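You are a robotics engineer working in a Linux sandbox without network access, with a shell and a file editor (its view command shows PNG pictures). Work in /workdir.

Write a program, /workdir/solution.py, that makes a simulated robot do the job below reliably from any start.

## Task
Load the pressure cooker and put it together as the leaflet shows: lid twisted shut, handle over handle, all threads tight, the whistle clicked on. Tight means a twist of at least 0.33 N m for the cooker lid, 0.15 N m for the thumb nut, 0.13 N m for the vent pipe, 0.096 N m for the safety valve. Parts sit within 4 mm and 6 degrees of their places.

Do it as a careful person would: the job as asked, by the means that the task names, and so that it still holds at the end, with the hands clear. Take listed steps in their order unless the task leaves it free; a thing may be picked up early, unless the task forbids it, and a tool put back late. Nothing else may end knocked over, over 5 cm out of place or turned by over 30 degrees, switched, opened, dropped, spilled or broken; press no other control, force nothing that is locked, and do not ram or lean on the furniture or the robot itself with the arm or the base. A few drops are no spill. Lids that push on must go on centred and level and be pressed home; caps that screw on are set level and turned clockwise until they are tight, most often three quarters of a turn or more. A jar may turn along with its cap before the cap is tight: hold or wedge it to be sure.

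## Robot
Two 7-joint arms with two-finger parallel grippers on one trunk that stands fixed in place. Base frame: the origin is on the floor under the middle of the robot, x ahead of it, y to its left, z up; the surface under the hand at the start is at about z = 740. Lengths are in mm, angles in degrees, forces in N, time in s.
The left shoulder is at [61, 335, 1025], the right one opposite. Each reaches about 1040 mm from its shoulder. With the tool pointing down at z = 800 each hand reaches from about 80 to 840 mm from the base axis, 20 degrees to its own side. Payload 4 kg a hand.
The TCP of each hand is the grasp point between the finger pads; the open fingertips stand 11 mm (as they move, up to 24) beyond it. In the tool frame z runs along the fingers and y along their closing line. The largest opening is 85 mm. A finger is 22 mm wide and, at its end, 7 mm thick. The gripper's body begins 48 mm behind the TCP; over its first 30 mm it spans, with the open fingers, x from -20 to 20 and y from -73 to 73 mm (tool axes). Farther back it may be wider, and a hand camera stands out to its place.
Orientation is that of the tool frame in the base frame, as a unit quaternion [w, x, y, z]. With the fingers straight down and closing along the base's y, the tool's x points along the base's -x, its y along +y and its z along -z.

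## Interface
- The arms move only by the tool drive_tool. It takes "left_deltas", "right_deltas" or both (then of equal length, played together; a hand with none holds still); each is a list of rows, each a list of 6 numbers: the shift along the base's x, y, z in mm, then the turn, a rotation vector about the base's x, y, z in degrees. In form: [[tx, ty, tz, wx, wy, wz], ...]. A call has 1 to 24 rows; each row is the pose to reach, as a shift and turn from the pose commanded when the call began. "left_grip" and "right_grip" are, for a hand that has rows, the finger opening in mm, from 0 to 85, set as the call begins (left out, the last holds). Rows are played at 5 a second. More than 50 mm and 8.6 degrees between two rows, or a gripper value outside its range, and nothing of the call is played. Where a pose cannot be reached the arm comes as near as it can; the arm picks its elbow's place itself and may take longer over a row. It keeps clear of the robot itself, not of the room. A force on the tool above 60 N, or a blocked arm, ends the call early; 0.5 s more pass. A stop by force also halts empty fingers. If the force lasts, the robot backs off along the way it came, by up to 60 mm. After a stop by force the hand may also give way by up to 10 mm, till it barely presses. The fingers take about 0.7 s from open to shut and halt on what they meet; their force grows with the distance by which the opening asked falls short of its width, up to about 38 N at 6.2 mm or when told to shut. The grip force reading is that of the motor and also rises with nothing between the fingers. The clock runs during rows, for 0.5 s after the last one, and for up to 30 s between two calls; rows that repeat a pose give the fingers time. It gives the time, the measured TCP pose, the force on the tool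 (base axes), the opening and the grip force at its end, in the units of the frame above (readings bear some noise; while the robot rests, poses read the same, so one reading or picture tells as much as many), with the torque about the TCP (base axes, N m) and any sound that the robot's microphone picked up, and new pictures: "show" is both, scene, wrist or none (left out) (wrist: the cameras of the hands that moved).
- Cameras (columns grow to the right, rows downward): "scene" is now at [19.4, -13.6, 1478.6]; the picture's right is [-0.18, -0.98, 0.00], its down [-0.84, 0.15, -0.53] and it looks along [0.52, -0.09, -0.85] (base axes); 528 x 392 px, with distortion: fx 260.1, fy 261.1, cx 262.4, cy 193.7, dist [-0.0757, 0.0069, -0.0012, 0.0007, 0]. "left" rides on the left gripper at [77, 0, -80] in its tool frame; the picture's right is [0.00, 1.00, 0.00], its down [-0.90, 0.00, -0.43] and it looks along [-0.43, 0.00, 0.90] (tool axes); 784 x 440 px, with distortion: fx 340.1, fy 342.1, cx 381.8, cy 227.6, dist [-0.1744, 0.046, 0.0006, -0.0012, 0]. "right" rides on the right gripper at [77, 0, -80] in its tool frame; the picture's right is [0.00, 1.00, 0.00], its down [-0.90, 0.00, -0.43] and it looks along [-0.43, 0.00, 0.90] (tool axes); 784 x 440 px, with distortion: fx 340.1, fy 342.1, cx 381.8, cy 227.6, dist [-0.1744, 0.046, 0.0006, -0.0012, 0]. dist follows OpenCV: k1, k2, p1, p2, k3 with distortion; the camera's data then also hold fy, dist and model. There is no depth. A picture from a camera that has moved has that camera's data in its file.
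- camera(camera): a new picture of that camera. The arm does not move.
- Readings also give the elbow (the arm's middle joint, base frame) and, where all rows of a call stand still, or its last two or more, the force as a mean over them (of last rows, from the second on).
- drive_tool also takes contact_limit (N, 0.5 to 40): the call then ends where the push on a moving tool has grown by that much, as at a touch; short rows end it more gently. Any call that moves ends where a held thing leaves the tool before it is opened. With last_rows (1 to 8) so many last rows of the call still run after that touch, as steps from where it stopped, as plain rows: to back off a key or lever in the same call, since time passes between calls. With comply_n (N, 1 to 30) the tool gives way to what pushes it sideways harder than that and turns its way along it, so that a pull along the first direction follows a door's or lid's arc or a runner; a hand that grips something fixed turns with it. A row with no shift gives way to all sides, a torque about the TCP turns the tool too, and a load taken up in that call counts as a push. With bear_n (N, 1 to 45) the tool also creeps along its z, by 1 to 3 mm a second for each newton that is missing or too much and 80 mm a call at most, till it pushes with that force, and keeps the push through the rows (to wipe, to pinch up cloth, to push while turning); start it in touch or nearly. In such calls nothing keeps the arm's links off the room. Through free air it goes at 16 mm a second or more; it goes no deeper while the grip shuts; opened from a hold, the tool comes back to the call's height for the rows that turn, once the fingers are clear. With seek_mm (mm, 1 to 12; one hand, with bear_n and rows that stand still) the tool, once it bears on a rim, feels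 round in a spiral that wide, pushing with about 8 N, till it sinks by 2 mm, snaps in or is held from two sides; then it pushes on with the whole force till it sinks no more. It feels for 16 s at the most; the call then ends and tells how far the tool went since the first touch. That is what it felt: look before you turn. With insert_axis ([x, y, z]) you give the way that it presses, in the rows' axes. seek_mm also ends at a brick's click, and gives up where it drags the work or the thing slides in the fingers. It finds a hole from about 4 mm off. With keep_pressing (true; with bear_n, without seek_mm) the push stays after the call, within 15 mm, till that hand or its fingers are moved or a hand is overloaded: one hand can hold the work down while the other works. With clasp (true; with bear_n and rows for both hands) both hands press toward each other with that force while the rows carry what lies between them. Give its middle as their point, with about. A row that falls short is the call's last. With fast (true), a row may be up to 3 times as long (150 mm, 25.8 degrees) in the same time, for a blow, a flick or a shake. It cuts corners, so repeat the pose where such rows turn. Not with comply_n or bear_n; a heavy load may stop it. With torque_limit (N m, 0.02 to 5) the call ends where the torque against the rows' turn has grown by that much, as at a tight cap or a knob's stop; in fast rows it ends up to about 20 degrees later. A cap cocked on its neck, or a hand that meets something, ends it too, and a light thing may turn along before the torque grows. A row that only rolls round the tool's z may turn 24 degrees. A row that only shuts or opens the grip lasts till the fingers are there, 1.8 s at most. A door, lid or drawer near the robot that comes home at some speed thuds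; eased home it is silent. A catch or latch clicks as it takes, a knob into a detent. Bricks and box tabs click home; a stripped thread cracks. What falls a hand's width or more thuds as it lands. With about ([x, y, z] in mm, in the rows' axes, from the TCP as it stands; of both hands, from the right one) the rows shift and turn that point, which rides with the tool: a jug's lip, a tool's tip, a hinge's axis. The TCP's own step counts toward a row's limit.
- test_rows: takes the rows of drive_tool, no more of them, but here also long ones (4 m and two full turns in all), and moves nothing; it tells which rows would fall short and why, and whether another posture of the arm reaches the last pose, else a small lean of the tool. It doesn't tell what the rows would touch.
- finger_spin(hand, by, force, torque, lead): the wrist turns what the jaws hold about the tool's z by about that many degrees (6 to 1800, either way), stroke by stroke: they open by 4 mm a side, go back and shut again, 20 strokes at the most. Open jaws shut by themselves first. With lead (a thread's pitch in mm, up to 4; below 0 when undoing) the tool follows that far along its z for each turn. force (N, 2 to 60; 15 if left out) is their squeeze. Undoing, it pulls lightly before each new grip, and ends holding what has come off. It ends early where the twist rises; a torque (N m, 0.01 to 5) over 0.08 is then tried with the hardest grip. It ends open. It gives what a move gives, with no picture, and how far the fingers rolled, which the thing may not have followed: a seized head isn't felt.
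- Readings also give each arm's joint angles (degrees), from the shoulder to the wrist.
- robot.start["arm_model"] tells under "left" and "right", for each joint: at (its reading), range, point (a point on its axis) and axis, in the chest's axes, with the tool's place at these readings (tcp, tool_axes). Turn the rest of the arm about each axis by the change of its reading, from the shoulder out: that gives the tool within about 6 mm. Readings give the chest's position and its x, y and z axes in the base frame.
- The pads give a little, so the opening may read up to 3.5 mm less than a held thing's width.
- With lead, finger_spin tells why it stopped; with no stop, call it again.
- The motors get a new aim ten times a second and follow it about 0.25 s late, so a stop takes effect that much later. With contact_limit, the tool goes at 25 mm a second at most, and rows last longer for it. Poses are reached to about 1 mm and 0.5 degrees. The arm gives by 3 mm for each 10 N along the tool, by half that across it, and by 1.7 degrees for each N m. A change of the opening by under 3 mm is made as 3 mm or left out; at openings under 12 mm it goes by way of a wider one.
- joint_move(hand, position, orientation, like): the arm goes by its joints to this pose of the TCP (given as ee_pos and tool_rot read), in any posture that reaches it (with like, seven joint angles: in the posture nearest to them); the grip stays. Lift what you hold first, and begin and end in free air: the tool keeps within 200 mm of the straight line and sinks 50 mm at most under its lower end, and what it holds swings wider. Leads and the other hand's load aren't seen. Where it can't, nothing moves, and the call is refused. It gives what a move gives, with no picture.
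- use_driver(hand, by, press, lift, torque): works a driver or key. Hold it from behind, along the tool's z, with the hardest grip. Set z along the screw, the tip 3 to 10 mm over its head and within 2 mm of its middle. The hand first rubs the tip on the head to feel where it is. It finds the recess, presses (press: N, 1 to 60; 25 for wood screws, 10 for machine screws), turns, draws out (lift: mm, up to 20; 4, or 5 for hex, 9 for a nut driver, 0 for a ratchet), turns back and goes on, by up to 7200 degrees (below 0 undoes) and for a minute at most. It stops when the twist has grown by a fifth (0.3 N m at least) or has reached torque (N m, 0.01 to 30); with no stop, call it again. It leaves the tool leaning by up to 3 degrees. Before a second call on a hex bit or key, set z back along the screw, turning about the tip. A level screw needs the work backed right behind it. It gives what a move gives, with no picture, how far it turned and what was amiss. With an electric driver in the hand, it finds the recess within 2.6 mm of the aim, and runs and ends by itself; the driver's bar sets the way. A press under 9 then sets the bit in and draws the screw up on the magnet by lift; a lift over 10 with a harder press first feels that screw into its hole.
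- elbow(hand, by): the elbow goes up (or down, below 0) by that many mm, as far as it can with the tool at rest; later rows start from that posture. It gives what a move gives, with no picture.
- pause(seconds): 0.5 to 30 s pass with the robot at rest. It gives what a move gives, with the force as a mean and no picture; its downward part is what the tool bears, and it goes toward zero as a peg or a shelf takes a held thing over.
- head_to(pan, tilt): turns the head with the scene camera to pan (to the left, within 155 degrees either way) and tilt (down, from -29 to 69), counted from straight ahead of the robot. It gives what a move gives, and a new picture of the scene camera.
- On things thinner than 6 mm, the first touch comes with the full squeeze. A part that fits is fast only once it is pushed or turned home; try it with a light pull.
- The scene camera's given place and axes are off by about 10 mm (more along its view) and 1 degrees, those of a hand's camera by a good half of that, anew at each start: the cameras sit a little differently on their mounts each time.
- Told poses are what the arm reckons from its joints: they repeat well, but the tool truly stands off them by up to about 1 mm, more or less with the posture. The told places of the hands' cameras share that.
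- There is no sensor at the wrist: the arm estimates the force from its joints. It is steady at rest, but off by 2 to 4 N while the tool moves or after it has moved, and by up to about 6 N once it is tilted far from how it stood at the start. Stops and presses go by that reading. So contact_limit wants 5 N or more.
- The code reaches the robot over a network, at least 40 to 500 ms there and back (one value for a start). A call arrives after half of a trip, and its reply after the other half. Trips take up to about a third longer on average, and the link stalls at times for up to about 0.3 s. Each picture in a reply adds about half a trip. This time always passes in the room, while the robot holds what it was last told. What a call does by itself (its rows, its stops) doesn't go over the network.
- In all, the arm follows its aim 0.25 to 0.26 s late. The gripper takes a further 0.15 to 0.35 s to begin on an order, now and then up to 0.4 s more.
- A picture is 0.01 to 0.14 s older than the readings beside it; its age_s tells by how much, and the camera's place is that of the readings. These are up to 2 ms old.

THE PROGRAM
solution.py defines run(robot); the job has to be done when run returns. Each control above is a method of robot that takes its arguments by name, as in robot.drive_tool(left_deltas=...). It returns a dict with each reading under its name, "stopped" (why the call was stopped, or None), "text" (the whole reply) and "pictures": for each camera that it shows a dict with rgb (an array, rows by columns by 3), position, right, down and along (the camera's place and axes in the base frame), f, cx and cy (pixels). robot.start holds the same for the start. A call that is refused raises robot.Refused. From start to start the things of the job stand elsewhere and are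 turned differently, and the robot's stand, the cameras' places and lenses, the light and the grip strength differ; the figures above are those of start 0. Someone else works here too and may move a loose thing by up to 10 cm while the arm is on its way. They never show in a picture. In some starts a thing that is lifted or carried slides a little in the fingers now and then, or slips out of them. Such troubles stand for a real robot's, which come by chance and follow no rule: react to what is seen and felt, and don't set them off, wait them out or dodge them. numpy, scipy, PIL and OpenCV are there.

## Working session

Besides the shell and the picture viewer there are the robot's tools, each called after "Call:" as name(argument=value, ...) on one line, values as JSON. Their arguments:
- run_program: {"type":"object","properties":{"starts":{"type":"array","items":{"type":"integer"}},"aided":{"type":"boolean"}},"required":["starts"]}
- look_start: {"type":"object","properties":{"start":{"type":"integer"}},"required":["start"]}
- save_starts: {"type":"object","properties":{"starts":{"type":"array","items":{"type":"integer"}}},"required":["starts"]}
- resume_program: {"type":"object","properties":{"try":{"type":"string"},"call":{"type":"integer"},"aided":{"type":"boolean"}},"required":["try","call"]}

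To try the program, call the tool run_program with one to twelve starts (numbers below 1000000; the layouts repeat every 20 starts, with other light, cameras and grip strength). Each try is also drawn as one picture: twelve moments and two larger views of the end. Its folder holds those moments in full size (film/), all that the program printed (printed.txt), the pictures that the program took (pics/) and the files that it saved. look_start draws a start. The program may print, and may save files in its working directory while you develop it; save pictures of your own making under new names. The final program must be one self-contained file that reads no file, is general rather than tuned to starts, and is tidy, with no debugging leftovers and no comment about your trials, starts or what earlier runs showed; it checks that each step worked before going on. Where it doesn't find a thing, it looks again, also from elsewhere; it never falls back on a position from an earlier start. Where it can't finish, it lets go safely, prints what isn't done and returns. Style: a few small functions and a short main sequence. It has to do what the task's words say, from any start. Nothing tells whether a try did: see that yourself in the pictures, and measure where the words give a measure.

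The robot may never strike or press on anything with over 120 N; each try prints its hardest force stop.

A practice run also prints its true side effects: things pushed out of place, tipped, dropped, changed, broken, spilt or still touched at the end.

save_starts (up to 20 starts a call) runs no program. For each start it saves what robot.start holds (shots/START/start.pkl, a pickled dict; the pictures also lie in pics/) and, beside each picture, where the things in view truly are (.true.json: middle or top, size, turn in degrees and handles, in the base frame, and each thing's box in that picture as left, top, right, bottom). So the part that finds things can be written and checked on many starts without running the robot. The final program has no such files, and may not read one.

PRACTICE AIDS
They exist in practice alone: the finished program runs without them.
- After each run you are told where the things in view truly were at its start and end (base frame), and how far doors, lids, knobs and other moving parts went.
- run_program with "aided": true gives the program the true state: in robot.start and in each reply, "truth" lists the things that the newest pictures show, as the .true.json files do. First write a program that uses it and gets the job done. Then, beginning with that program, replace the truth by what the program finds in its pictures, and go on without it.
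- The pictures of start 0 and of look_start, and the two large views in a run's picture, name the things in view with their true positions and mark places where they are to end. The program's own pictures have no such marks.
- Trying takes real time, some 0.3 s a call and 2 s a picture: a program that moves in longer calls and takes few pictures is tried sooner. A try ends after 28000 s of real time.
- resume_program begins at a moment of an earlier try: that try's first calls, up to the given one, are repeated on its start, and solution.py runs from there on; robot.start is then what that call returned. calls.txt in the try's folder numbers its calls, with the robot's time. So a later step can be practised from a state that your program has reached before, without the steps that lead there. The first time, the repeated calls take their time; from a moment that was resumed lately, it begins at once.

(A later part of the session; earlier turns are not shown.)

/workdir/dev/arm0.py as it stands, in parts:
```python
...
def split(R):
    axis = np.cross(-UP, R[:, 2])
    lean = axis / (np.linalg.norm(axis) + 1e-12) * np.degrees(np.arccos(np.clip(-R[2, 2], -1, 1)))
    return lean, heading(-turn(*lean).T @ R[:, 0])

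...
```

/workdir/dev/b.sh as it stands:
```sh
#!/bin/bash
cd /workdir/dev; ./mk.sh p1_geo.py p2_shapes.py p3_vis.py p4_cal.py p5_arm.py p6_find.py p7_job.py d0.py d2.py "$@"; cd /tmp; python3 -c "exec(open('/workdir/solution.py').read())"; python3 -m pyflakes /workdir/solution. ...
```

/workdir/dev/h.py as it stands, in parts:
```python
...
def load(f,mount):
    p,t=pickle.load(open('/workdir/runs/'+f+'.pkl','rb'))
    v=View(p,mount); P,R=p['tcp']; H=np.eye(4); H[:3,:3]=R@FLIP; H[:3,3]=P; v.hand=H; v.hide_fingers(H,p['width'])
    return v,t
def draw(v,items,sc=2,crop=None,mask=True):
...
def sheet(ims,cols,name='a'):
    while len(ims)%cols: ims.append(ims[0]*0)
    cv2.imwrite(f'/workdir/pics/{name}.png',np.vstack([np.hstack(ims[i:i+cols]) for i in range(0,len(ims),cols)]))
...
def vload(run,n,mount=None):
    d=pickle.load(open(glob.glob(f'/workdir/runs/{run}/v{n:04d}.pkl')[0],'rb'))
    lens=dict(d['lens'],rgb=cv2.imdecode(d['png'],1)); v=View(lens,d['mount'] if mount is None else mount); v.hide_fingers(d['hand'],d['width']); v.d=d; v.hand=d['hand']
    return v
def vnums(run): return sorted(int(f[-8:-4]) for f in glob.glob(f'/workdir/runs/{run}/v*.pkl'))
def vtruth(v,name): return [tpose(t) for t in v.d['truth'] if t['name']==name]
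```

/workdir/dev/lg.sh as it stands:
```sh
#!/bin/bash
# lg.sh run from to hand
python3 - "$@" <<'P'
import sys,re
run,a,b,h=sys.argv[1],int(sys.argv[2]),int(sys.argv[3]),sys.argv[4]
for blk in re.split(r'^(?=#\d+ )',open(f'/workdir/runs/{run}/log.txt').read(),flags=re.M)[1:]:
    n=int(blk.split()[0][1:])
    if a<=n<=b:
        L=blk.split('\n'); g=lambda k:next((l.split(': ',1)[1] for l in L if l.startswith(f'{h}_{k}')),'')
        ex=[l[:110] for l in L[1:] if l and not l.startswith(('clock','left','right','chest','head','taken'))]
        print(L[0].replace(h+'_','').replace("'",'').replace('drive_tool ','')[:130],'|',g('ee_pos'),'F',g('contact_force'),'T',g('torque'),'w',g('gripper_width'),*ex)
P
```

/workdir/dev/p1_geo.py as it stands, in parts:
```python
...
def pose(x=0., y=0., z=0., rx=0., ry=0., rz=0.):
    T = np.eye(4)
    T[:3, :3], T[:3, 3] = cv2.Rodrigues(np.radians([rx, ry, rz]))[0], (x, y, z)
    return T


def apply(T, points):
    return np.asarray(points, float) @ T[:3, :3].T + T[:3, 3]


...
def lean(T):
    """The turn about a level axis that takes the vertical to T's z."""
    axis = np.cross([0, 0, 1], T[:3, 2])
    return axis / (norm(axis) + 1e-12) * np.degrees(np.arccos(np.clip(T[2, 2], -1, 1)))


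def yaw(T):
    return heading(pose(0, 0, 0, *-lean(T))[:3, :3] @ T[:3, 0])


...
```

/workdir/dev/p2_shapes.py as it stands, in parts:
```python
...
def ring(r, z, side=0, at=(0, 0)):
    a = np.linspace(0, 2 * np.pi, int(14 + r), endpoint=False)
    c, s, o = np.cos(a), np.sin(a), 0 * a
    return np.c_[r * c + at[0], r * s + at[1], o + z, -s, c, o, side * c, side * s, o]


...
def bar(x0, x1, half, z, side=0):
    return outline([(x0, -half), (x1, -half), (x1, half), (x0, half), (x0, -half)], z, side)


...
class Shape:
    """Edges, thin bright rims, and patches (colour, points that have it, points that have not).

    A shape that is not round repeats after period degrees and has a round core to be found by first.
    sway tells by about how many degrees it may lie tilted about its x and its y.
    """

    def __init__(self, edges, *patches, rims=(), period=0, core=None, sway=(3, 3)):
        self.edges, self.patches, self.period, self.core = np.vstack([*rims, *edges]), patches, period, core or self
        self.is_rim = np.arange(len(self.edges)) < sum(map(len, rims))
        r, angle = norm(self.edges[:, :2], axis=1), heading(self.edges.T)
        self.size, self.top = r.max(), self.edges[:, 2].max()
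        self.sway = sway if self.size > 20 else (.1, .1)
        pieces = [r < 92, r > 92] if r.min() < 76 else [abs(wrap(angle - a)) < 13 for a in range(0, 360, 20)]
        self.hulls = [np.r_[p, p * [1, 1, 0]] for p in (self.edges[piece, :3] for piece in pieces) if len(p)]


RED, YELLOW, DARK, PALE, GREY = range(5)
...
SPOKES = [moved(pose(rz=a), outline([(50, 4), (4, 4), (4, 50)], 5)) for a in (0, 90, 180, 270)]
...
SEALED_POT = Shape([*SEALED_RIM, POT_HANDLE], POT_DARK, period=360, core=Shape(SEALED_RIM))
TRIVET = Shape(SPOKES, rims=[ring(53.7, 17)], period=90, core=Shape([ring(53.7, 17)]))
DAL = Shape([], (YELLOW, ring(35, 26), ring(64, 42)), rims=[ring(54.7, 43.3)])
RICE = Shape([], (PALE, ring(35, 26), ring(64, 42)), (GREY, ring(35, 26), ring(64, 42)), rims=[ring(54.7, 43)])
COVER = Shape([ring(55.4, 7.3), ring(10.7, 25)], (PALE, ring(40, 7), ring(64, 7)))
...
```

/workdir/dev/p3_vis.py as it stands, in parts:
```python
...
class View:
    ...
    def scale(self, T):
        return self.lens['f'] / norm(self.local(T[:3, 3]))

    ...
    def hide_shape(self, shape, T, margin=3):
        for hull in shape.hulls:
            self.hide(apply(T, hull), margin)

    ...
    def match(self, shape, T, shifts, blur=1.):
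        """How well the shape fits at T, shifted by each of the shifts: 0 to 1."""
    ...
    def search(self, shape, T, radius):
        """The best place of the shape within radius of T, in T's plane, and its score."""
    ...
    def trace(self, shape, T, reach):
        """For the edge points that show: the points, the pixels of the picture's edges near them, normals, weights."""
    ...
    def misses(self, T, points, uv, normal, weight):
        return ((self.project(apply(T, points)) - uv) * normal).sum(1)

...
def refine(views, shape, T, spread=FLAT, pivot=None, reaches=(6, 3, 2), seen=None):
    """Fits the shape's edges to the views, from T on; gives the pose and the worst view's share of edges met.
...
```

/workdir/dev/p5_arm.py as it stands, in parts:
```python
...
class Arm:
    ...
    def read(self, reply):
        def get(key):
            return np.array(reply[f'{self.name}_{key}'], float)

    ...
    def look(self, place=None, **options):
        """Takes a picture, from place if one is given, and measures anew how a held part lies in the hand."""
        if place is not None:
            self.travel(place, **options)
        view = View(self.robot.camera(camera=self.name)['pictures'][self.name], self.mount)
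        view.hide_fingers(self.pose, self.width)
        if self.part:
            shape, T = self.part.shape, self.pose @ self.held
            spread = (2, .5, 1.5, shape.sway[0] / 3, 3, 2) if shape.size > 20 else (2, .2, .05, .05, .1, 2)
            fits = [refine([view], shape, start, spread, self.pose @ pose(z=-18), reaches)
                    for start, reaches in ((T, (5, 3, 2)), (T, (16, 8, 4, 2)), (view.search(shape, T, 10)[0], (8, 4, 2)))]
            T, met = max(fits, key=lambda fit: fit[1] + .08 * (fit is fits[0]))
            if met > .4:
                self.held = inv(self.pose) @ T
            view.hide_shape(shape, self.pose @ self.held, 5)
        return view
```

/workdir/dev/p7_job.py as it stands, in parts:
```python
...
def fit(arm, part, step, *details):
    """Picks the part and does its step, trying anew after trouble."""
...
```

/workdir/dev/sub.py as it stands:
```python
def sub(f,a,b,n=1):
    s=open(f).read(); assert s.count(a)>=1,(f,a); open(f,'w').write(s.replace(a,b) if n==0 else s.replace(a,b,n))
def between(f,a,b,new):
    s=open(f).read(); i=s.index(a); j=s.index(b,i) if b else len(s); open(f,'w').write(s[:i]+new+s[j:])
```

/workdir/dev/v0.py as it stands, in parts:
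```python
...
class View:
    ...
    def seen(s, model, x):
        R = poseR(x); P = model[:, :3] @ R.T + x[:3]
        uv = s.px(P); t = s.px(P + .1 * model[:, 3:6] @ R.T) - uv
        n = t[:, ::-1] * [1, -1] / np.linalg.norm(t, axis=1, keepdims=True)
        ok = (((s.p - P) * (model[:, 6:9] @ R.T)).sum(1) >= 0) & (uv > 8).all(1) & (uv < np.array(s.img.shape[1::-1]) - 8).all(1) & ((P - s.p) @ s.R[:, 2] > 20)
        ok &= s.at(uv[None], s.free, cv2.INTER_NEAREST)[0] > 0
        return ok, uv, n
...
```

```bash
cd /workdir; cat > /tmp/c.py <<'E'
exec(open('/workdir/dev/h.py').read())
ims=[]
v=vload('027_start63',109); ims.append(draw(v,[(RICE,v.hand@v.d['held'])],1))
v=vload('027_start63',111); ims.append(draw(v,[(RICE,v.hand@v.d['held'])],1))
v=vload('027_start58',331); ims.append(draw(v,[],1))
v=vload('027_start58',333); ims.append(draw(v,[],1))
sheet(ims,2)
E
python3 /tmp/c.py; cd dev; ./lg.sh 027_start58 334 337 left | cut -c1-200;  ./lg.sh 027_start58 345 347 left | cut -c1-200
```

```text
#334 {deltas: ([-1.0, 1.3, -36.8, 0.0, 0.0, 1.1], 3)} | [377.6, 310.1, 783.5] F [-0.2, -0.5, 2.4] T [-0.02, -0.18, 0.05] w 37.7
#335 {deltas: ([0.8, -0.0, -0.0, 0.0, 0.0, 0.0], 1)} | [378.4, 310.2, 783.6] F [-0.7, 0.1, 2.3] T [-0.08, -0.3, -0.01] w 37.7
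#336 {contact_limit: 6, deltas: ([0.0, -0.1, -17.3, 0.0, 0.0, 0.0], 5)} | [379.0, 310.4, 774.9] F [0.3, -1.9, 0.8] T [0.23, 0.06, -0.15] w 37.7 stopped in row 5 (left hand): the force on the tool chan
#337 {deltas: ([0.0, 0.0, 40.0, -0.0, -0.0, 0.0], 2)} | [378.8, 309.6, 815.1] F [0.0, 0.0, -0.9] T [0.0, -0.15, -0.16] w 37.7
#345 {deltas: ([-0.0, 0.6, 0.0, 0.0, 0.0, 0.0], 1)} | [378.4, 309.3, 783.7] F [-1.8, 0.0, 1.8] T [0.14, -0.35, 0.0] w 38.5
#346 {deltas: ([-0.0, 0.7, -0.2, 0.0, 0.0, 0.0], 1)} | [378.4, 310.6, 783.6] F [-1.2, 0.2, 0.8] T [0.11, -0.24, -0.08] w 38.5
#347 {contact_limit: 6, deltas: ([-0.0, -0.6, -17.3, 0.0, 0.0, 0.0], 5)} | [378.5, 309.9, 774.5] F [-0.6, 0.0, 1.2] T [0.11, -0.15, 0.02] w 38.5 stopped in row 5 (left hand): the force on the tool cha
```

View /workdir/pics/a.png

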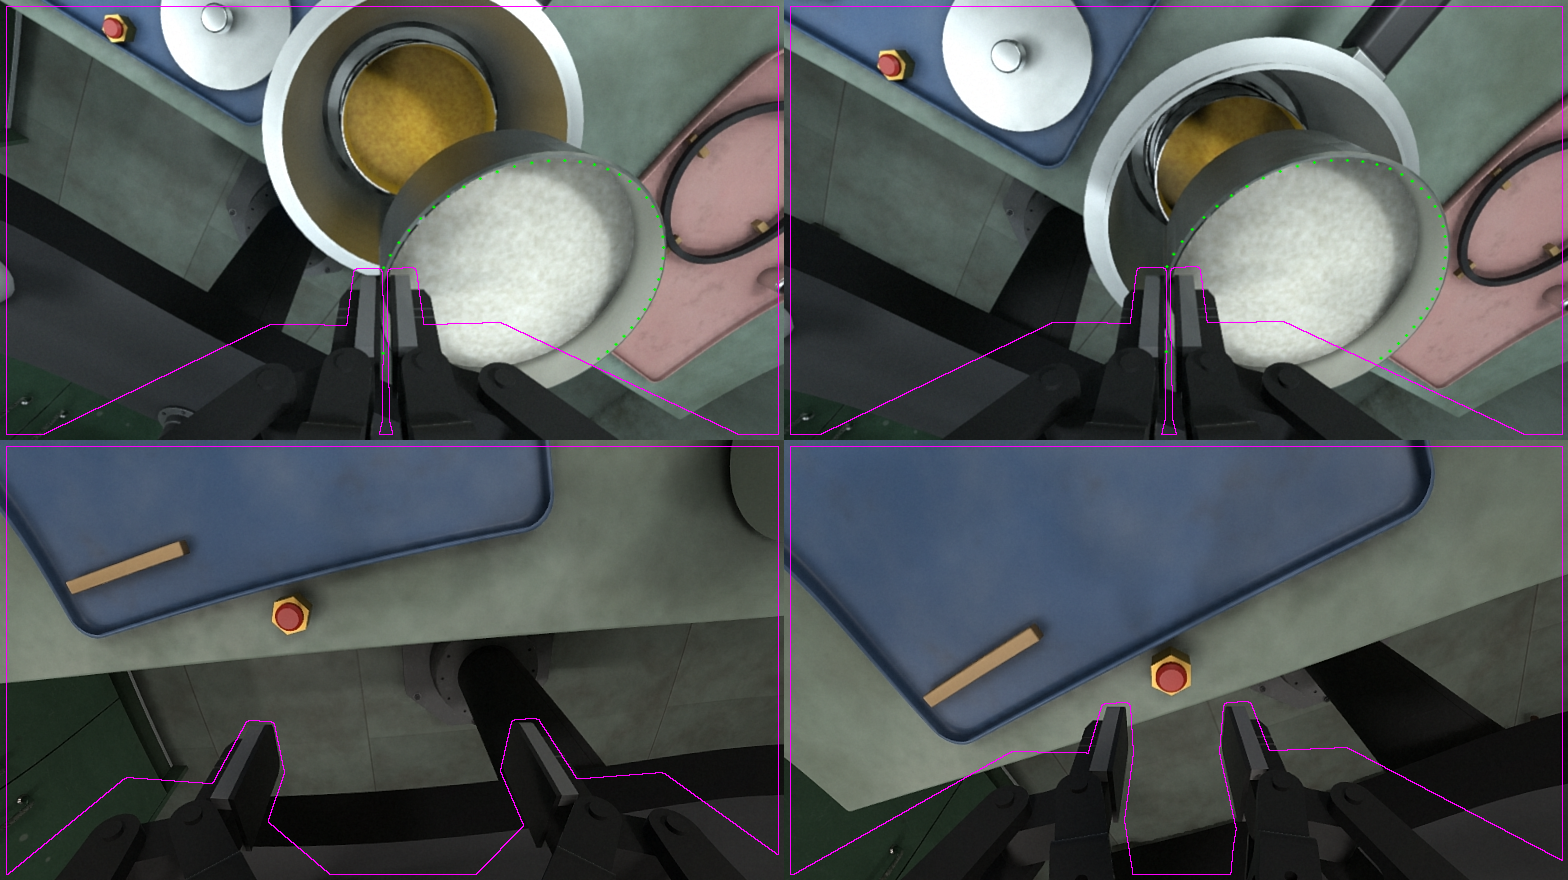

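```bash
cd /workdir; cat > /tmp/c.py <<'E'
exec(open('/workdir/dev/h.py').read())
ims=[]
for run,n in (('027_start63',111),('026_start51',115),('027_start63',85),('027_start63',62)):
    v=vload(run,n); sh={'rice pan':RICE,'dal pan':DAL,'trivet':TRIVET}[v.d['part']]
    T=v.hand@v.d['held']
    im=draw(v,[(sh,T)],2,mask=False); ims.append(im[220:820,720:1420])
sheet(ims,2)
E
python3 /tmp/c.py; grep -h -A3 -E "== (rice|dal|trivet)" runs/02[567]_*/dev.txt | grep -E '^==|held.*\|' | sed 's/|.*err/err/' | cut -c1-90 | paste - - | awk '{print $2,$(NF-12),$(NF-11),$(NF-10),$(NF-9),$(NF-8),$(NF-7),$(NF-6),$(NF-5),$(NF-4),$(NF-3),$(NF-2),$(NF-1),$NF}' | sort | head -45
```

```text
dal #59 t106 #71 held [-0.8 53.4 -53.1] y-179.5 t0.3 err [0.8 0.5 2.4]
dal #69 held [0.4 53.4 -52.8] y164.9 t0.6 err [ 0.8 -0.7 1.3] tt1
dal #71 held [0.4 53.6 -53.2] y164.8 t0.2 err [ 0.3 -0.2 1.6] tt1
dal #71 held [0.5 53.5 -54.2] y165.0 t0.8 err [ 0.2 -0.5 -0.3] tt1
dal #72 held [-0.1 53.6 -53.0] y165.2 t0.7 err [ 0.3 -0. 0.6] tt1
dal #73 t125 #85 held [0.5 52.9 -54.1] y179.6 t0.8 err [-0.8 -0.1 0.2]
dal #83 held [-0.3 53.7 -53.7] y-179.8 t0.3 err [ 0. -0.6 -0.4] tt1
dal #84 held [0.7 52.9 -55.0] y164.8 t0.7 err [ 0.1 0.2 -0.3] tt1
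dal t116 #75 held [-0.7 53.4 -52.9] y-179.6 t0.2 err [ 0.3 -0.6 2.2]
dal t118 #85 held [0.4 52.9 -53.1] y179.8 t0.3 err [-0.4 -0.3 0.4] tt1
dal t119 #85 held [-0.6 53.1 -53.4] y-179.8 t0.4 err [0.9 0.7 0.7] tt1
dal t120 #85 held [-1.5 52.8 -52.5] y-179.0 t1.3 err [1.6 2.1 0.3] tt1
dal t123 #71 held [-0.1 53.0 -55.4] y165.1 t0.1 err [0.6 1.3 1.2] tt1
dal t123 #85 held [-0.1 52.7 -54.3] y179.5 t0.5 err [-0.8 1. 0.3] tt1
rice #109 held [-2.6 48.9 -56.5] y-164.8 t3.8 err [-1.1 4.1 2. ] tt2
rice #113 held [-1.8 54.1 -54.2] y-165.2 t1.6 err [ 1.2 0.2 -0.8] tt1
rice #90 t152 #102 held [-0.2 53.3 -55.5] y-165.0 t0.7 err [-0.5 -1.5 -0.4]
rice #99 held [-0.5 53.1 -54.8] y-179.8 t0.4 err [ 0.3 -0. -0.5] tt1
rice #99 held [-1.4 53.0 -54.6] y-179.5 t0.9 err [ 0.6 1.2 -0.1] tt1
rice #99 held [-2.1 53.5 -54.7] y-179.4 t1.6 err [ 2.1 1.5 -0.5] tt1
rice held [-1.1 53.2 -55.1] y-164.7 t1.5 err [ 1.4 0.9 -1. ] tt1
rice t140 #97 held [-0.1 53.1 -55.2] y-179.8 t0.5 err [-0.1 -0.5 -0.9] tt1
rice t145 #98 held [-0.5 53.3 -55.5] y-165.0 t1.0 err [-0.4 -0.1 -0.9] tt1
rice t152 #100 held [-1.3 53.0 -54.7] y-179.3 t0.4 err [-0.3 0.2 -0.3] tt1
rice t156 #111 held [-1.7 53.6 -55.0] y-164.6 t1.6 err [1.9 0.5 0.2] tt1
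rice t164 #113 held [0.3 51.7 -59.1] y-165.2 t2.6 err [-2. 0.4 -0.4] tt2
rice t165 #111 held [0.5 52.0 -55.4] y-165.4 t0.7 err [-1.6 1.2 -0.9] tt1
rice t165 #112 held [-0.1 52.0 -54.3] y165.6 t0.9 err [-0.7 1. -0.3] tt1
trivet #46 held [0.1 52.5 -30.4] y45.1 t0.7 err [ 0.1 -0.1 -0.8] 0.5
trivet #46 held [0.4 52.6 -30.6] y45.5 t0.4 err [-0.1 0. 0. ] -0.0
trivet #47 held [-1.1 52.6 -36.6] y135.3 t1.1 err [0.4 0.9 1.5] -0.0 tt2
trivet #52 held [0.1 52.9 -30.8] y-134.6 t0.5 err [ 0.1 0.1 -0.6] -0.1
trivet #60 held [-0.3 51.6 -36.3] y-135.0 t1.6 err [-1.1 1.7 -1.7] -0.0 tt1
trivet #60 held [-1.1 52.9 -32.4] y135.7 t0.4 err [0.9 0.9 0.9] 0.5 tt1
trivet #60 held [-1.7 51.2 -30.3] y-134.0 t2.6 err [0.8 2.1 9.4] 1.4 tt4
trivet #60 held [0.1 53.3 -30.2] y135.3 t0.4 err [ 0.5 -0.2 0.6] 0.4
trivet t65 #46 held [-0.4 53.1 -30.0] y135.2 t1.4 err [0.4 0.4 1.6] -0.2
trivet t66 #46 held [-0.0 53.0 -31.0] y-134.3 t0.3 err [-0.4 -0. -0.7] 0.2
trivet t74 #46 held [-0.2 52.6 -31.4] y45.5 t0.3 err [-0.4 0.5 -0.5] -0.1
trivet t81 #60 held [-0.3 53.3 -29.3] y134.9 t0.6 err [-0.1 0.4 1.1] -0.4
trivet t82 #60 held [0.3 53.0 -30.4] y135.4 t0.9 err [-0.6 -0.4 -0.6] 0.1
trivet t85 #59 held [-1.9 51.1 -29.7] y-135.0 t1.4 err [-0.1 2.3 0.9] -0.1
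```

View /workdir/pics/a.png

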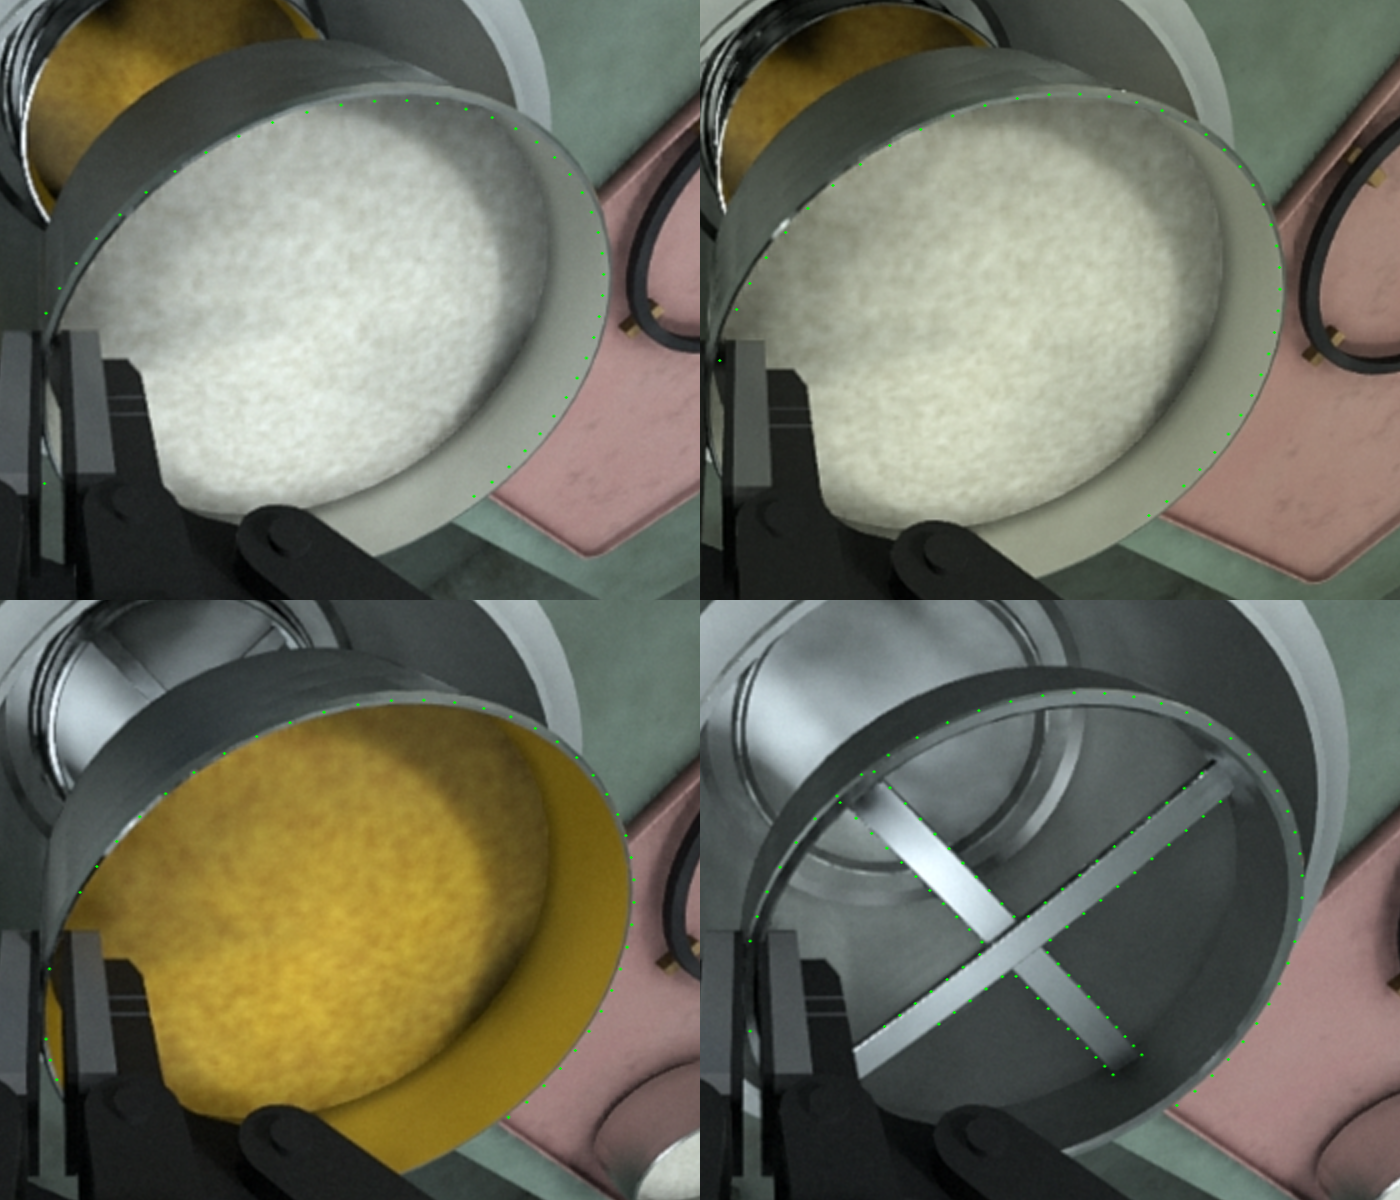

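```bash
cd /workdir; cat > /tmp/held.py <<'E'
exec(open('/workdir/dev/h.py').read())
def heldviews(name):
    out=[]
    for d in sorted(glob.glob('/workdir/runs/0[2-9]*_*')):
        run=os.path.basename(d)
        if run<'021': continue
        for n in vnums(run):
            dd=pickle.load(open(f'{d}/v{n:04d}.pkl','rb'))
            if dd['part']==name: out.append((run,n))
    return out
if __name__=='__main__':
  from scipy.optimize import least_squares
  for name,tn,p0 in (('dal pan','dal pan',[55.8,42,53,43,55,1]),('rice pan','rice pan',[55.8,42,53,43,55,1]),('trivet','ring trivet',[55,16,52,17,55,0])):
    L=heldviews(name); vs=[vload(*x) for x in L]
    def mk(p): return Shape([ring(p[0],p[1],-1),ring(p[2],p[3],1),ring(p[4],p[5],1)]+(SPOKES if name=='trivet' else []))
    # use views whose truth agrees with the pick-time pose
    use=[]
    for x,v in zip(L,vs):
        t=[t for t in v.d['truth'] if t['name']==tn][0]
        if t['tilt']<=1: 
            v.T=v.hand@v.d['held']; v.c=np.array(t['centre']); use.append(v)
    p=np.array(p0,float); H={'trivet':8}.get(name,21)
    for reach in (8,5,3,3,2,2):
        sh=mk(p); rows=[];rhs=[]
        for v in use:
            v.T,v.m=refine([v],sh,v.T,(1,.3,1,.7,1,1),v.hand@pose(z=-18),(reach,2))
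        # joint linear step
        N=len(use); A=[];b=[]
        for i,v in enumerate(use):
            pts,uv,nr,w=v.trace(sh,v.T,reach); r=norm(pts[:,:2],axis=1)
            e=v.misses(v.T,pts,uv,nr,w); J=np.zeros((len(e),6+6*N))
            for k in range(3):
                m=(abs(r-p[2*k])<1e-3)&(abs(pts[:,2]-p[2*k+1])<1e-3)
                J[:,2*k]=(v.misses(v.T,pts+m[:,None]*.1*np.c_[pts[:,:2]/r[:,None],0*r],uv,nr,w)-e)/.1
                J[:,2*k+1]=(v.misses(v.T,pts+m[:,None]*[0,0,.1],uv,nr,w)-e)/.1
            for k in range(6): J[:,6+6*i+k]=(v.misses(v.T@pose(*np.eye(6)[k]*.1),pts,uv,nr,w)-e)/.1
            ww=np.sqrt(w/(1+(e/.7)**2)); A.append(J*ww[:,None]); b.append(-e*ww)
            P=np.zeros((6,6+6*N)); c=apply(v.T,[0,0,H]); P[:3,6+6*i:9+6*i]=v.T[:3,:3]/.8; P[3:,9+6*i:12+6*i]=np.eye(3)/np.array([.8,.8,.1])[:,None]
            A.append(P); b.append(np.r_[(v.c-c)/.8,-(v.T[:3,:3].T@lean(v.T))[:2]/.8,0])
        A.append(np.eye(6,6+6*N)/3); b.append(np.zeros(6))
        x=np.linalg.lstsq(np.vstack(A),np.concatenate(b),rcond=None)[0]
        p+=x[:6]
        for i,v in enumerate(use): v.T=v.T@pose(*x[6+6*i:12+6*i])
    E=np.array([apply(v.T,[0,0,H])-v.c for v in use])
    print(name,len(use),np.round(p,2).tolist(),'met %.2f min %.2f'%(np.mean([v.m for v in use]),min(v.m for v in use)),E.mean(0),E.std(0))
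E
python3 /tmp/held.py
```

```text
dal pan 36 [55.85, 42.21, 54.19, 44.02, 55.1, 5.57] met 0.91 min 0.84 [-0.1  0.   0. ] [0.6 0.4 0.5]
rice pan 34 [55.8, 42.11, 54.37, 43.69, 55.16, 5.45] met 0.91 min 0.84 [-0.1  0.  -0. ] [0.5 0.4 0.4]
trivet 36 [54.71, 16.27, 52.56, 18.95, 54.82, 2.33] met 0.91 min 0.80 [-0.2  0.5 -0.7] [0.5 0.5 1.1]
```

```bash
cd /workdir/dev; cat > /tmp/e.py <<'E'
from sub import *
f='p2_shapes.py'
sub(f,"""    sway tells by about how many degrees it may lie tilted about its x and its y.
""","""    sway tells by about how many degrees it may lie tilted about its x and its y; in_hand is its look between the fingers.
""")
sub(f,"core=None, sway=(3, 3)):","core=None, sway=(3, 3), in_hand=None):")
sub(f,"        self.is_rim =","        self.in_hand = in_hand or self\n        self.is_rim =")
sub(f,"core=Shape([ring(53.7, 17)]))","core=Shape([ring(53.7, 17)]),\n               in_hand=Shape([*SPOKES, ring(54.7, 16.3, -1), ring(52.6, 18.5, 1), ring(54.8, 2, 1)]))")
sub(f,"DAL = Shape([], (YELLOW, ring(35, 26), ring(64, 42)), rims=[ring(54.7, 43.3)])","PAN = Shape([ring(55.8, 42.2, -1), ring(54.3, 43.8, 1), ring(55.1, 5.5, 1)])\nDAL = Shape([], (YELLOW, ring(35, 26), ring(64, 42)), rims=[ring(54.7, 43.3)], in_hand=PAN)")
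sub(f,"rims=[ring(54.7, 43)])","rims=[ring(54.7, 43)], in_hand=PAN)")
open('p3_vis.py','a').write('''

def refit(view, shape, hand, held):
    """Measures anew how a part lies in the hand; it may have slid and turned between the pads."""
    T, spread = hand @ held, (2, .3, 1.5, shape.sway[0] / 3, 3, 2) if shape.size > 20 else (2, .2, .05, .05, .1, 2)
    fits = [refine([view], shape, start, spread, hand @ pose(z=-18), reaches)
            for start, reaches in ((T, (5, 3, 2)), (T, (16, 8, 4, 2)), (view.search(shape, T, 10)[0], (8, 4, 2)))]
    T, met = max(fits, key=lambda fit: fit[1] + .08 * (fit is fits[0]))
    return inv(hand) @ T if met > .4 else held
''')
between('p5_arm.py',"            shape, T = self.part.shape, self.pose @ self.held",None,"""            self.held = refit(view, self.part.shape.in_hand, self.pose, self.held)
            view.hide_shape(self.part.shape, self.pose @ self.held, 5)
        return view
""")
E
PYTHONPATH=. python3 /tmp/e.py; cat > /tmp/c.py <<'E'
exec(open('/tmp/held.py').read().split("if __name__")[0])
TN={'trivet':'ring trivet','cover':'pan cover','lid':'cooker lid','handle':'lid handle','washer':'fibre washer','whistle':'whistle weight'}
CEN={'trivet':(0,0,8),'dal pan':(0,0,21),'rice pan':(0,0,21),'cover':(0,0,13),'gasket':(0,0,3),'lid':(18,0,26),'handle':(12,0,6),'thumb nut':(0,0,6),'washer':(0,0,1),'safety valve':(0,0,8),'vent pipe':(0,0,16),'whistle':(0,0,17)}
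for name in sys.argv[1:] or CEN:
    tn=TN.get(name,name); E=[]; L=heldviews(name)
    for x in L:
        v=vload(*x); ts=[t for t in v.d['truth'] if t['name']==tn]
        H=refit(v,SH[tn].in_hand,v.hand,v.d['before']); c=apply(v.hand@H,CEN[name])
        t=min(ts,key=lambda t:norm(t['centre']-c)); e=(c-t['centre'])@v.hand[:3,:3]; E.append([*e,norm(lean(v.hand@H))-t['tilt']%178,v.met(SH[tn].in_hand,v.hand@H)])
    E=np.array(E); print(name,len(E),'mean',E.mean(0),'sd',E.std(0),'minmet %.2f'%E[:,4].min())
    for x,e in zip(L,E):
        if norm(e[:2])>1.8 or abs(e[2])>2.5: print('   ',x,e)
E
python3 /tmp/c.py
```

```text
trivet 42 mean [-0.1 -0.3 -0.1  0.   0.9] sd [0.7 0.6 2.9 1.4 0.1] minmet 0.45
    ('021_start18', 50) [ 1.1 -0.1 -2.5  0.2  0.9]
    ('022_start18', 46) [-2.3 -0.5 11.1  3.7  0.6]
    ('022_start18', 48) [ 0.   0.7  7.4 -5.8  0.5]
    ('025_start51', 60) [ 0.5  1.3 10.1 -3.4  0.5]
    ('025_start51', 62) [-0.4 -1.8  0.7 -2.5  0.8]
    ('025_start54', 59) [ 0.7 -0.1 -2.9  1.3  0.9]
    ('026_start51', 62) [ 0.8 -1.7 -2.  -0.3  0.9]
    ('027_start58', 46) [ 0.8 -0.2 -2.6  0.7  0.9]
    ('027_start58', 48) [ 0.4 -1.2 -2.5  0.4  0.9]
dal pan 40 mean [ 0.   0.   0.  -0.4  0.9] sd [0.6 0.4 0.5 0.5 0. ] minmet 0.85
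rice pan 40 mean [ 0.  -0.1 -0.1  0.3  0.9] sd [0.5 0.5 0.5 0.5 0. ] minmet 0.75
    ('027_start63', 111) [-0.7 -1.9  1.8  0.6  0.8]
cover 38 mean [-0.1  0.   0.7  0.4  0.9] sd [0.6 0.6 0.4 0.2 0. ] minmet 0.81
gasket 62 mean [-0.2 -0.2  0.8  0.2  0.8] sd [0.4 0.4 0.6 0.3 0. ] minmet 0.68
lid 17 mean [ 0.1  0.2 -0.6  0.2  0.9] sd [0.5 0.3 0.4 0.1 0. ] minmet 0.82
handle 30 mean [-0.1  0.  -0.4  0.4  1. ] sd [0.5 0.5 0.6 1.  0. ] minmet 0.82
thumb nut 22 mean [-0.2 -0.2 -0.9 -0.3  0.8] sd [0.5 0.7 1.3 0.8 0.1] minmet 0.60
    ('027_start62', 272) [ 0.9 -0.4 -4.5  0.2  0.7]
    ('027_start62', 274) [ 0.6 -0.  -5.  -0.8  0.6]
washer 16 mean [-0.6  0.1 -0.6  0.1  1. ] sd [0.5 0.4 0.2 0.3 0. ] minmet 0.96
safety valve 6 mean [-1.   0.3 -0.6  0.3  1. ] sd [0.4 0.5 0.3 0.  0. ] minmet 0.95
vent pipe 6 mean [-0.  -0.5 -0.5  0.2  0.8] sd [0.5 0.5 0.2 0.1 0.1] minmet 0.66
whistle 6 mean [-0.3 -0.4 -0.1 -0.1  0.9] sd [0.9 0.2 0.4 0.6 0. ] minmet 0.83
```

```bash
cd /workdir/dev; cat > /tmp/e.py <<'E'
from sub import *
between('p3_vis.py',"def refit",None,'''def refit(view, shape, hand, held):
    """Measures anew how a part lies in the hand; it may have slid and turned between the pads."""
    pads, T = hand @ pose(z=-18), hand @ held
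    spread = (2, .3, 1.5, shape.sway[0] / 3, 3, 2) if shape.size > 20 else (2, .2, .05, .05, .1, 2)
    slides = np.mgrid[-4:4.1:1, 0:1, -9:1.1:1].reshape(3, -1).T @ hand[:3, :3].T
    turned = [pads @ pose(rx=a, ry=b) @ inv(pads) @ T for a in np.arange(-3, 3.1, .5) * shape.sway[0] for b in range(-9, 10, 3)]
    scores = np.array([view.match(shape, start, slides, 2.5) for start in turned])
    i, j = np.unravel_index(scores.argmax(), scores.shape)
    fits = [refine([view], shape, start, spread, pads, reaches)
            for start, reaches in ((T, (5, 3, 2)), (T, (16, 8, 4, 2)), (pose(*slides[j]) @ turned[i], (8, 4, 2)))]
    T, met = max(fits, key=lambda fit: fit[1] + .08 * (fit is fits[0]))
    return inv(hand) @ T if met > .4 else held
''')
E
PYTHONPATH=. python3 /tmp/e.py; time python3 /tmp/c.py
```

```text
trivet 42 mean [ 0.1 -0.3 -1.   0.   0.9] sd [0.7 0.5 1.2 1.1 0.1] minmet 0.62
    ('021_start18', 50) [ 1.1 -0.1 -2.5  0.2  0.9]
    ('022_start18', 48) [ 0.8  0.4 -3.1 -4.4  0.8]
    ('025_start51', 62) [ 1.6 -0.9 -2.1 -3.3  0.8]
    ('025_start54', 59) [ 0.7 -0.1 -2.9  1.3  0.9]
    ('026_start51', 62) [ 0.8 -1.7 -2.  -0.3  0.9]
    ('027_start58', 46) [ 0.8 -0.2 -2.6  0.7  0.9]
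    ('027_start58', 48) [ 0.4 -1.2 -2.5  0.4  0.9]
dal pan 40 mean [ 0.   0.   0.  -0.4  0.9] sd [0.6 0.5 0.5 0.5 0. ] minmet 0.85
rice pan 40 mean [ 0.  -0.1 -0.2  0.3  0.9] sd [0.5 0.7 0.6 0.6 0.1] minmet 0.59
    ('027_start63', 111) [-0.6 -3.3  2.6 -0.9  0.6]
cover 38 mean [-0.1  0.   0.7  0.4  0.9] sd [0.6 0.6 0.4 0.2 0. ] minmet 0.81
gasket 62 mean [-0.2 -0.2  0.8  0.2  0.8] sd [0.4 0.4 0.6 0.3 0. ] minmet 0.68
lid 17 mean [ 0.1  0.2 -0.6  0.2  0.9] sd [0.5 0.3 0.4 0.1 0. ] minmet 0.82
handle 30 mean [-0.1  0.  -0.4  0.4  1. ] sd [0.5 0.5 0.6 1.  0. ] minmet 0.82
thumb nut 22 mean [ 1.2 -0.2 -2.4  1.4  0.9] sd [1.7 0.6 1.9 2.2 0.1] minmet 0.60
    ('026_start38', 267) [ 3.2 -1.  -3.2  5.9  0.8]
    ('026_start38', 269) [ 4.7 -1.2 -5.8  3.   0.9]
    ('026_start51', 237) [ 1.7 -0.7 -2.5  2.6  1. ]
    ('026_start51', 272) [ 1.7  0.1 -4.   0.9  1. ]
    ('027_start58', 243) [ 3.4 -0.8 -4.5  2.8  0.9]
    ('027_start58', 268) [ 2.8 -0.9 -4.   1.7  0.9]
    ('027_start62', 229) [ 3.5  0.  -3.9  5.7  0.9]
    ('027_start62', 272) [ 0.9 -0.4 -4.5  0.2  0.7]
    ('027_start62', 274) [ 0.6 -0.  -5.  -0.8  0.6]
    ('027_start67', 253) [ 3.6  0.6 -4.4  5.1  0.9]
    ('027_start67', 283) [ 3.   0.1 -3.4  3.1  0.9]
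washer 16 mean [-0.3  0.1 -0.9  0.2  1. ] sd [1.  0.4 1.2 0.4 0. ] minmet 0.96
    ('027_start58', 321) [ 3.2 -0.5 -5.5  1.6  1. ]
safety valve 6 mean [-1.   0.3 -0.6  0.3  1. ] sd [0.4 0.5 0.3 0.  0. ] minmet 0.95
vent pipe 6 mean [ 0.1 -0.5 -0.7  0.3  0.8] sd [0.5 0.5 0.5 0.1 0.1] minmet 0.66
whistle 6 mean [-0.5 -0.4  0.1 -0.1  0.9] sd [0.6 0.2 0.2 0.5 0. ] minmet 0.90
real	0m46.196s
user	0m45.429s
sys	0m0.902s
```

```bash
cd /workdir/dev; cat > /tmp/e.py <<'E'
from sub import *
between('p3_vis.py',"    spread = (2, .3, 1.5","    fits = [refine([view], shape, start",'''    if shape.size > 20:
        spread = 2, .3, 1.5, shape.sway[0] / 3, 3, 2
        slides = np.mgrid[-4:5, 0:1, -9:2].reshape(3, -1).T @ hand[:3, :3].T
        turned = [pads @ pose(rx=a, ry=b) @ inv(pads) @ T for a in np.arange(-3, 3.1, .5) * shape.sway[0] for b in range(-9, 10, 3)]
        scores = np.array([view.match(shape, start, slides, 2.5) for start in turned])
        i, j = np.unravel_index(scores.argmax(), scores.shape)
        far = pose(*slides[j]) @ turned[i]
    else:
        spread, far = (2, .2, .05, .05, .1, 2), view.search(shape, T, 10)[0]
''')
sub('p3_vis.py',"(pose(*slides[j]) @ turned[i], (8, 4, 2))","(far, (8, 4, 2))")
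E
PYTHONPATH=. python3 /tmp/e.py; cat > /tmp/d.py <<'E'
exec(open('/workdir/dev/h.py').read())
ims=[]
for run,n in (('027_start62',246),('027_start62',248),('027_start62',262),('027_start62',264),('027_start62',229),('027_start62',272),('027_start62',274),('027_start62',291)):
    v=vload(run,n); ts=vtruth(v,'thumb nut'); 
    t=min(ts,key=lambda T:norm(T[:3,3]-v.hand[:3,3]))
    if n==291: t=max(ts,key=lambda T:T[0,3])
    sc=int(round(12/v.scale(t)))
    ims.append(draw(v,[],sc,(t[:3,3]+[0,0,6],(380,380)),mask=False))
sheet(ims,4)
E
python3 /tmp/d.py; python3 - <<'E'
import pickle
for n in (246,262,274,291):
    d=pickle.load(open(f'/workdir/runs/027_start62/v{n:04d}.pkl','rb'))
    for t in d['truth']:
        if t['name']=='thumb nut': print(n,{k:v for k,v in t.items() if k not in('box',)})
E
```

```text
246 {'name': 'thumb nut', 'centre': [370.0, 452.0, 750.0], 'size': [25.0, 25.0, 13.0], 'yaw': -85.0, 'tilt': 0, 'foot_top_z': [744.0, 757.0]}
246 {'name': 'thumb nut', 'centre': [488.0, 16.0, 907.0], 'size': [25.0, 25.0, 13.0], 'yaw': 174.0, 'tilt': 0, 'foot_top_z': [901.0, 914.0]}
262 {'name': 'thumb nut', 'centre': [366.0, 410.0, 750.0], 'size': [25.0, 25.0, 13.0], 'yaw': 85.0, 'tilt': 180, 'foot_top_z': [744.0, 757.0]}
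262 {'name': 'thumb nut', 'centre': [488.0, 16.0, 907.0], 'size': [25.0, 25.0, 13.0], 'yaw': 174.0, 'tilt': 0, 'foot_top_z': [901.0, 914.0]}
274 {'name': 'thumb nut', 'centre': [537.0, 24.0, 925.0], 'size': [25.0, 25.0, 13.0], 'yaw': -12.0, 'tilt': 179, 'foot_top_z': [918.0, 932.0]}
274 {'name': 'thumb nut', 'centre': [488.0, 16.0, 907.0], 'size': [25.0, 25.0, 13.0], 'yaw': 174.0, 'tilt': 0, 'foot_top_z': [901.0, 914.0]}
291 {'name': 'thumb nut', 'centre': [536.0, 24.0, 907.0], 'size': [25.0, 25.0, 13.0], 'yaw': 178.0, 'tilt': 180, 'foot_top_z': [901.0, 914.0]}
291 {'name': 'thumb nut', 'centre': [487.0, 15.0, 907.0], 'size': [25.0, 25.0, 13.0], 'yaw': 175.0, 'tilt': 0, 'foot_top_z': [901.0, 914.0]}
```

View /workdir/pics/a.png

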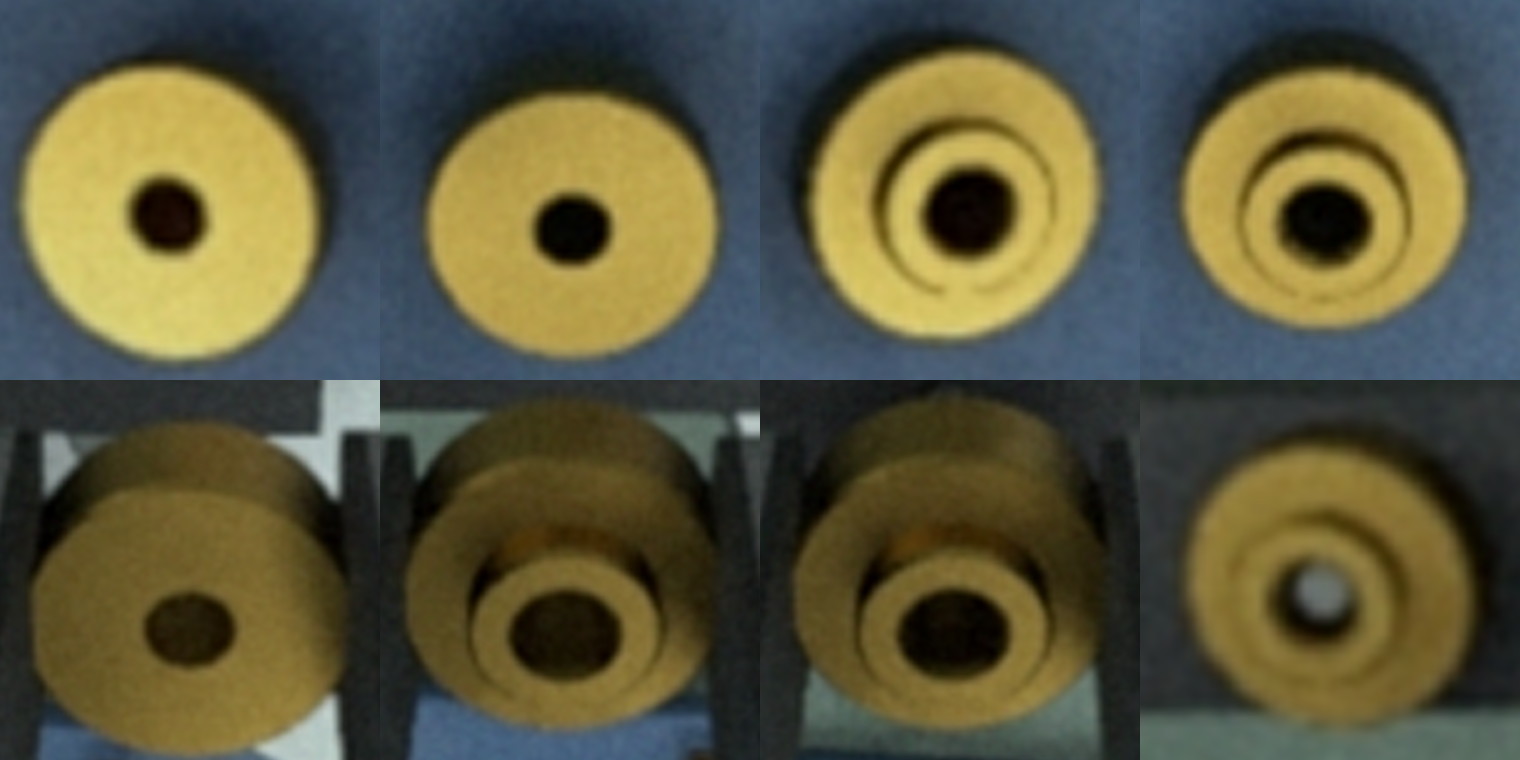

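```bash
cd /workdir; ls shots | tr '\n' ' '; cat > /tmp/d.py <<'E'
exec(open('/workdir/dev/h.py').read())
import json
for s in range(20):
    T={}
    for f in glob.glob(f'/workdir/shots/{s}/pics/*.true.json'):
        d=json.load(open(f)); d=d if isinstance(d,list) else d.get('things',d)
        for t in d: T[(t['name'],tuple(t['centre']))]=t
    out=[]
    trays={n[0]:t for n,t in T.items() if 'tray' in n[0]}
    for n,t in trays.items(): out.append('%s %s y%d'%(n[7:11],t['size'][:2],t['yaw']+90))
    for (n,c),t in T.items():
        if 'tray' in n or n=='pressure cooker': continue
        tr=trays.get('cooker lid tray' if c[1]>0 else 'cooker pans tray')
        if not tr: continue
        P=pose(*tr['centre'][:2],0,rz=tr['yaw']+90); q=apply(inv(P),c)[:2]
        HOME=globals().setdefault('HOME',{}); HOME.setdefault(n,[]).append((s,q.round(),t['foot_top_z'][0],t['tilt']))
    if s<4: print(s,out)
for n,L in HOME.items():
    Q=np.array([q for s,q,z,t in L]); 
    common=[q for q in Q if (norm(Q-q,axis=1)<4).sum()>4]
    print(n,{tuple((np.round(q/4)*4).astype(int).tolist()) for q in common},[(s,q.tolist(),z,t) for s,q,z,t in L if (norm(Q-q,axis=1)<4).sum()<=4])
E
python3 /tmp/d.py
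```

```text
0 1 10 11 12 13 14 15 16 17 18 19 2 3 4 5 6 7 8 9 0 ['pans [300.0, 320.0] y-1']
1 ['pans [300.0, 320.0] y-1']
2 ['pans [300.0, 320.0] y-4']
3 ['pans [300.0, 320.0] y-2']
ring trivet {(-96, 80)} []
dal pan {(64, 56), (64, 52)} []
rice pan {(-88, -80), (-92, -76), (-88, -76)} []
gasket {(64, 56), (64, 52)} []
vent pipe {(116, -104), (112, -104)} []
whistle weight {(40, -104)} []
pan cover {(-92, -84), (-92, -80)} []
lid handle {(60, -120)} [(16, [139.0, -130.0], 752.0, 0)]
fibre washer {(-124, 120), (-128, 120), (-124, 68), (-128, 68), (-124, 72)} []
cooker lid {(60, 32)} []
thumb nut {(-72, 68), (-72, 120), (-72, 64), (-72, 116)} []
safety valve set() [(4, [-145.0, 7.0], 744.0, 0), (5, [-146.0, 22.0], 744.0, 0), (13, [-99.0, 7.0], 744.0, 0), (15, [-70.0, 16.0], 744.0, 0), (16, [-110.0, 14.0], 744.0, 0), (17, [-81.0, 25.0], 744.0, 0)]
```

```bash
cd /workdir; cat > /tmp/tr.py <<'E'
exec(open('/workdir/dev/h.py').read())
def surveys():
    out=[]
    for d in sorted(glob.glob('/workdir/runs/0[2-9]*_*')):
        run=os.path.basename(d); seen=set()
        for n in vnums(run)[:30]:
            dd=pickle.load(open(f'{d}/v{n:04d}.pkl','rb'))
            if abs(dd['hand'][2,3]-1120)<3 and abs(abs(yaw(dd['hand']))-90)<2 and dd['arm'] not in seen: seen.add(dd['arm']); out.append((run,n,dd['arm']))
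    return out
def ttray(v,arm):
    t=[t for t in v.d['truth'] if t['name']=={'left':'cooker lid tray','right':'cooker pans tray'}[arm]]
    return (pose(*t[0]['centre'][:2],740,rz=t[0]['yaw']+90),t[0]['size']) if t else (None,None)
if __name__=='__main__':
    S=surveys(); print(len(S)); ims=[]
    for x in S[::7][:6]:
        v=vload(*x[:2]); T,size=ttray(v,x[2]); print(x,size)
        ims.append(draw(v,[(Shape([bar(-size[0]/2,size[0]/2,size[1]/2,12)]),T)] if size else [],1,mask=False))
    sheet(ims,2)
E
python3 /tmp/tr.py
```

```text
56
('020_start21', 17, 'left') [300.0, 320.0, 12.0]
('020_start30', 59, 'right') None
('021_start13', 19, 'left') None
('022_start0', 34, 'right') None
('025_start38', 18, 'left') None
('025_start47', 48, 'right') [300.0, 320.0, 12.0]
```

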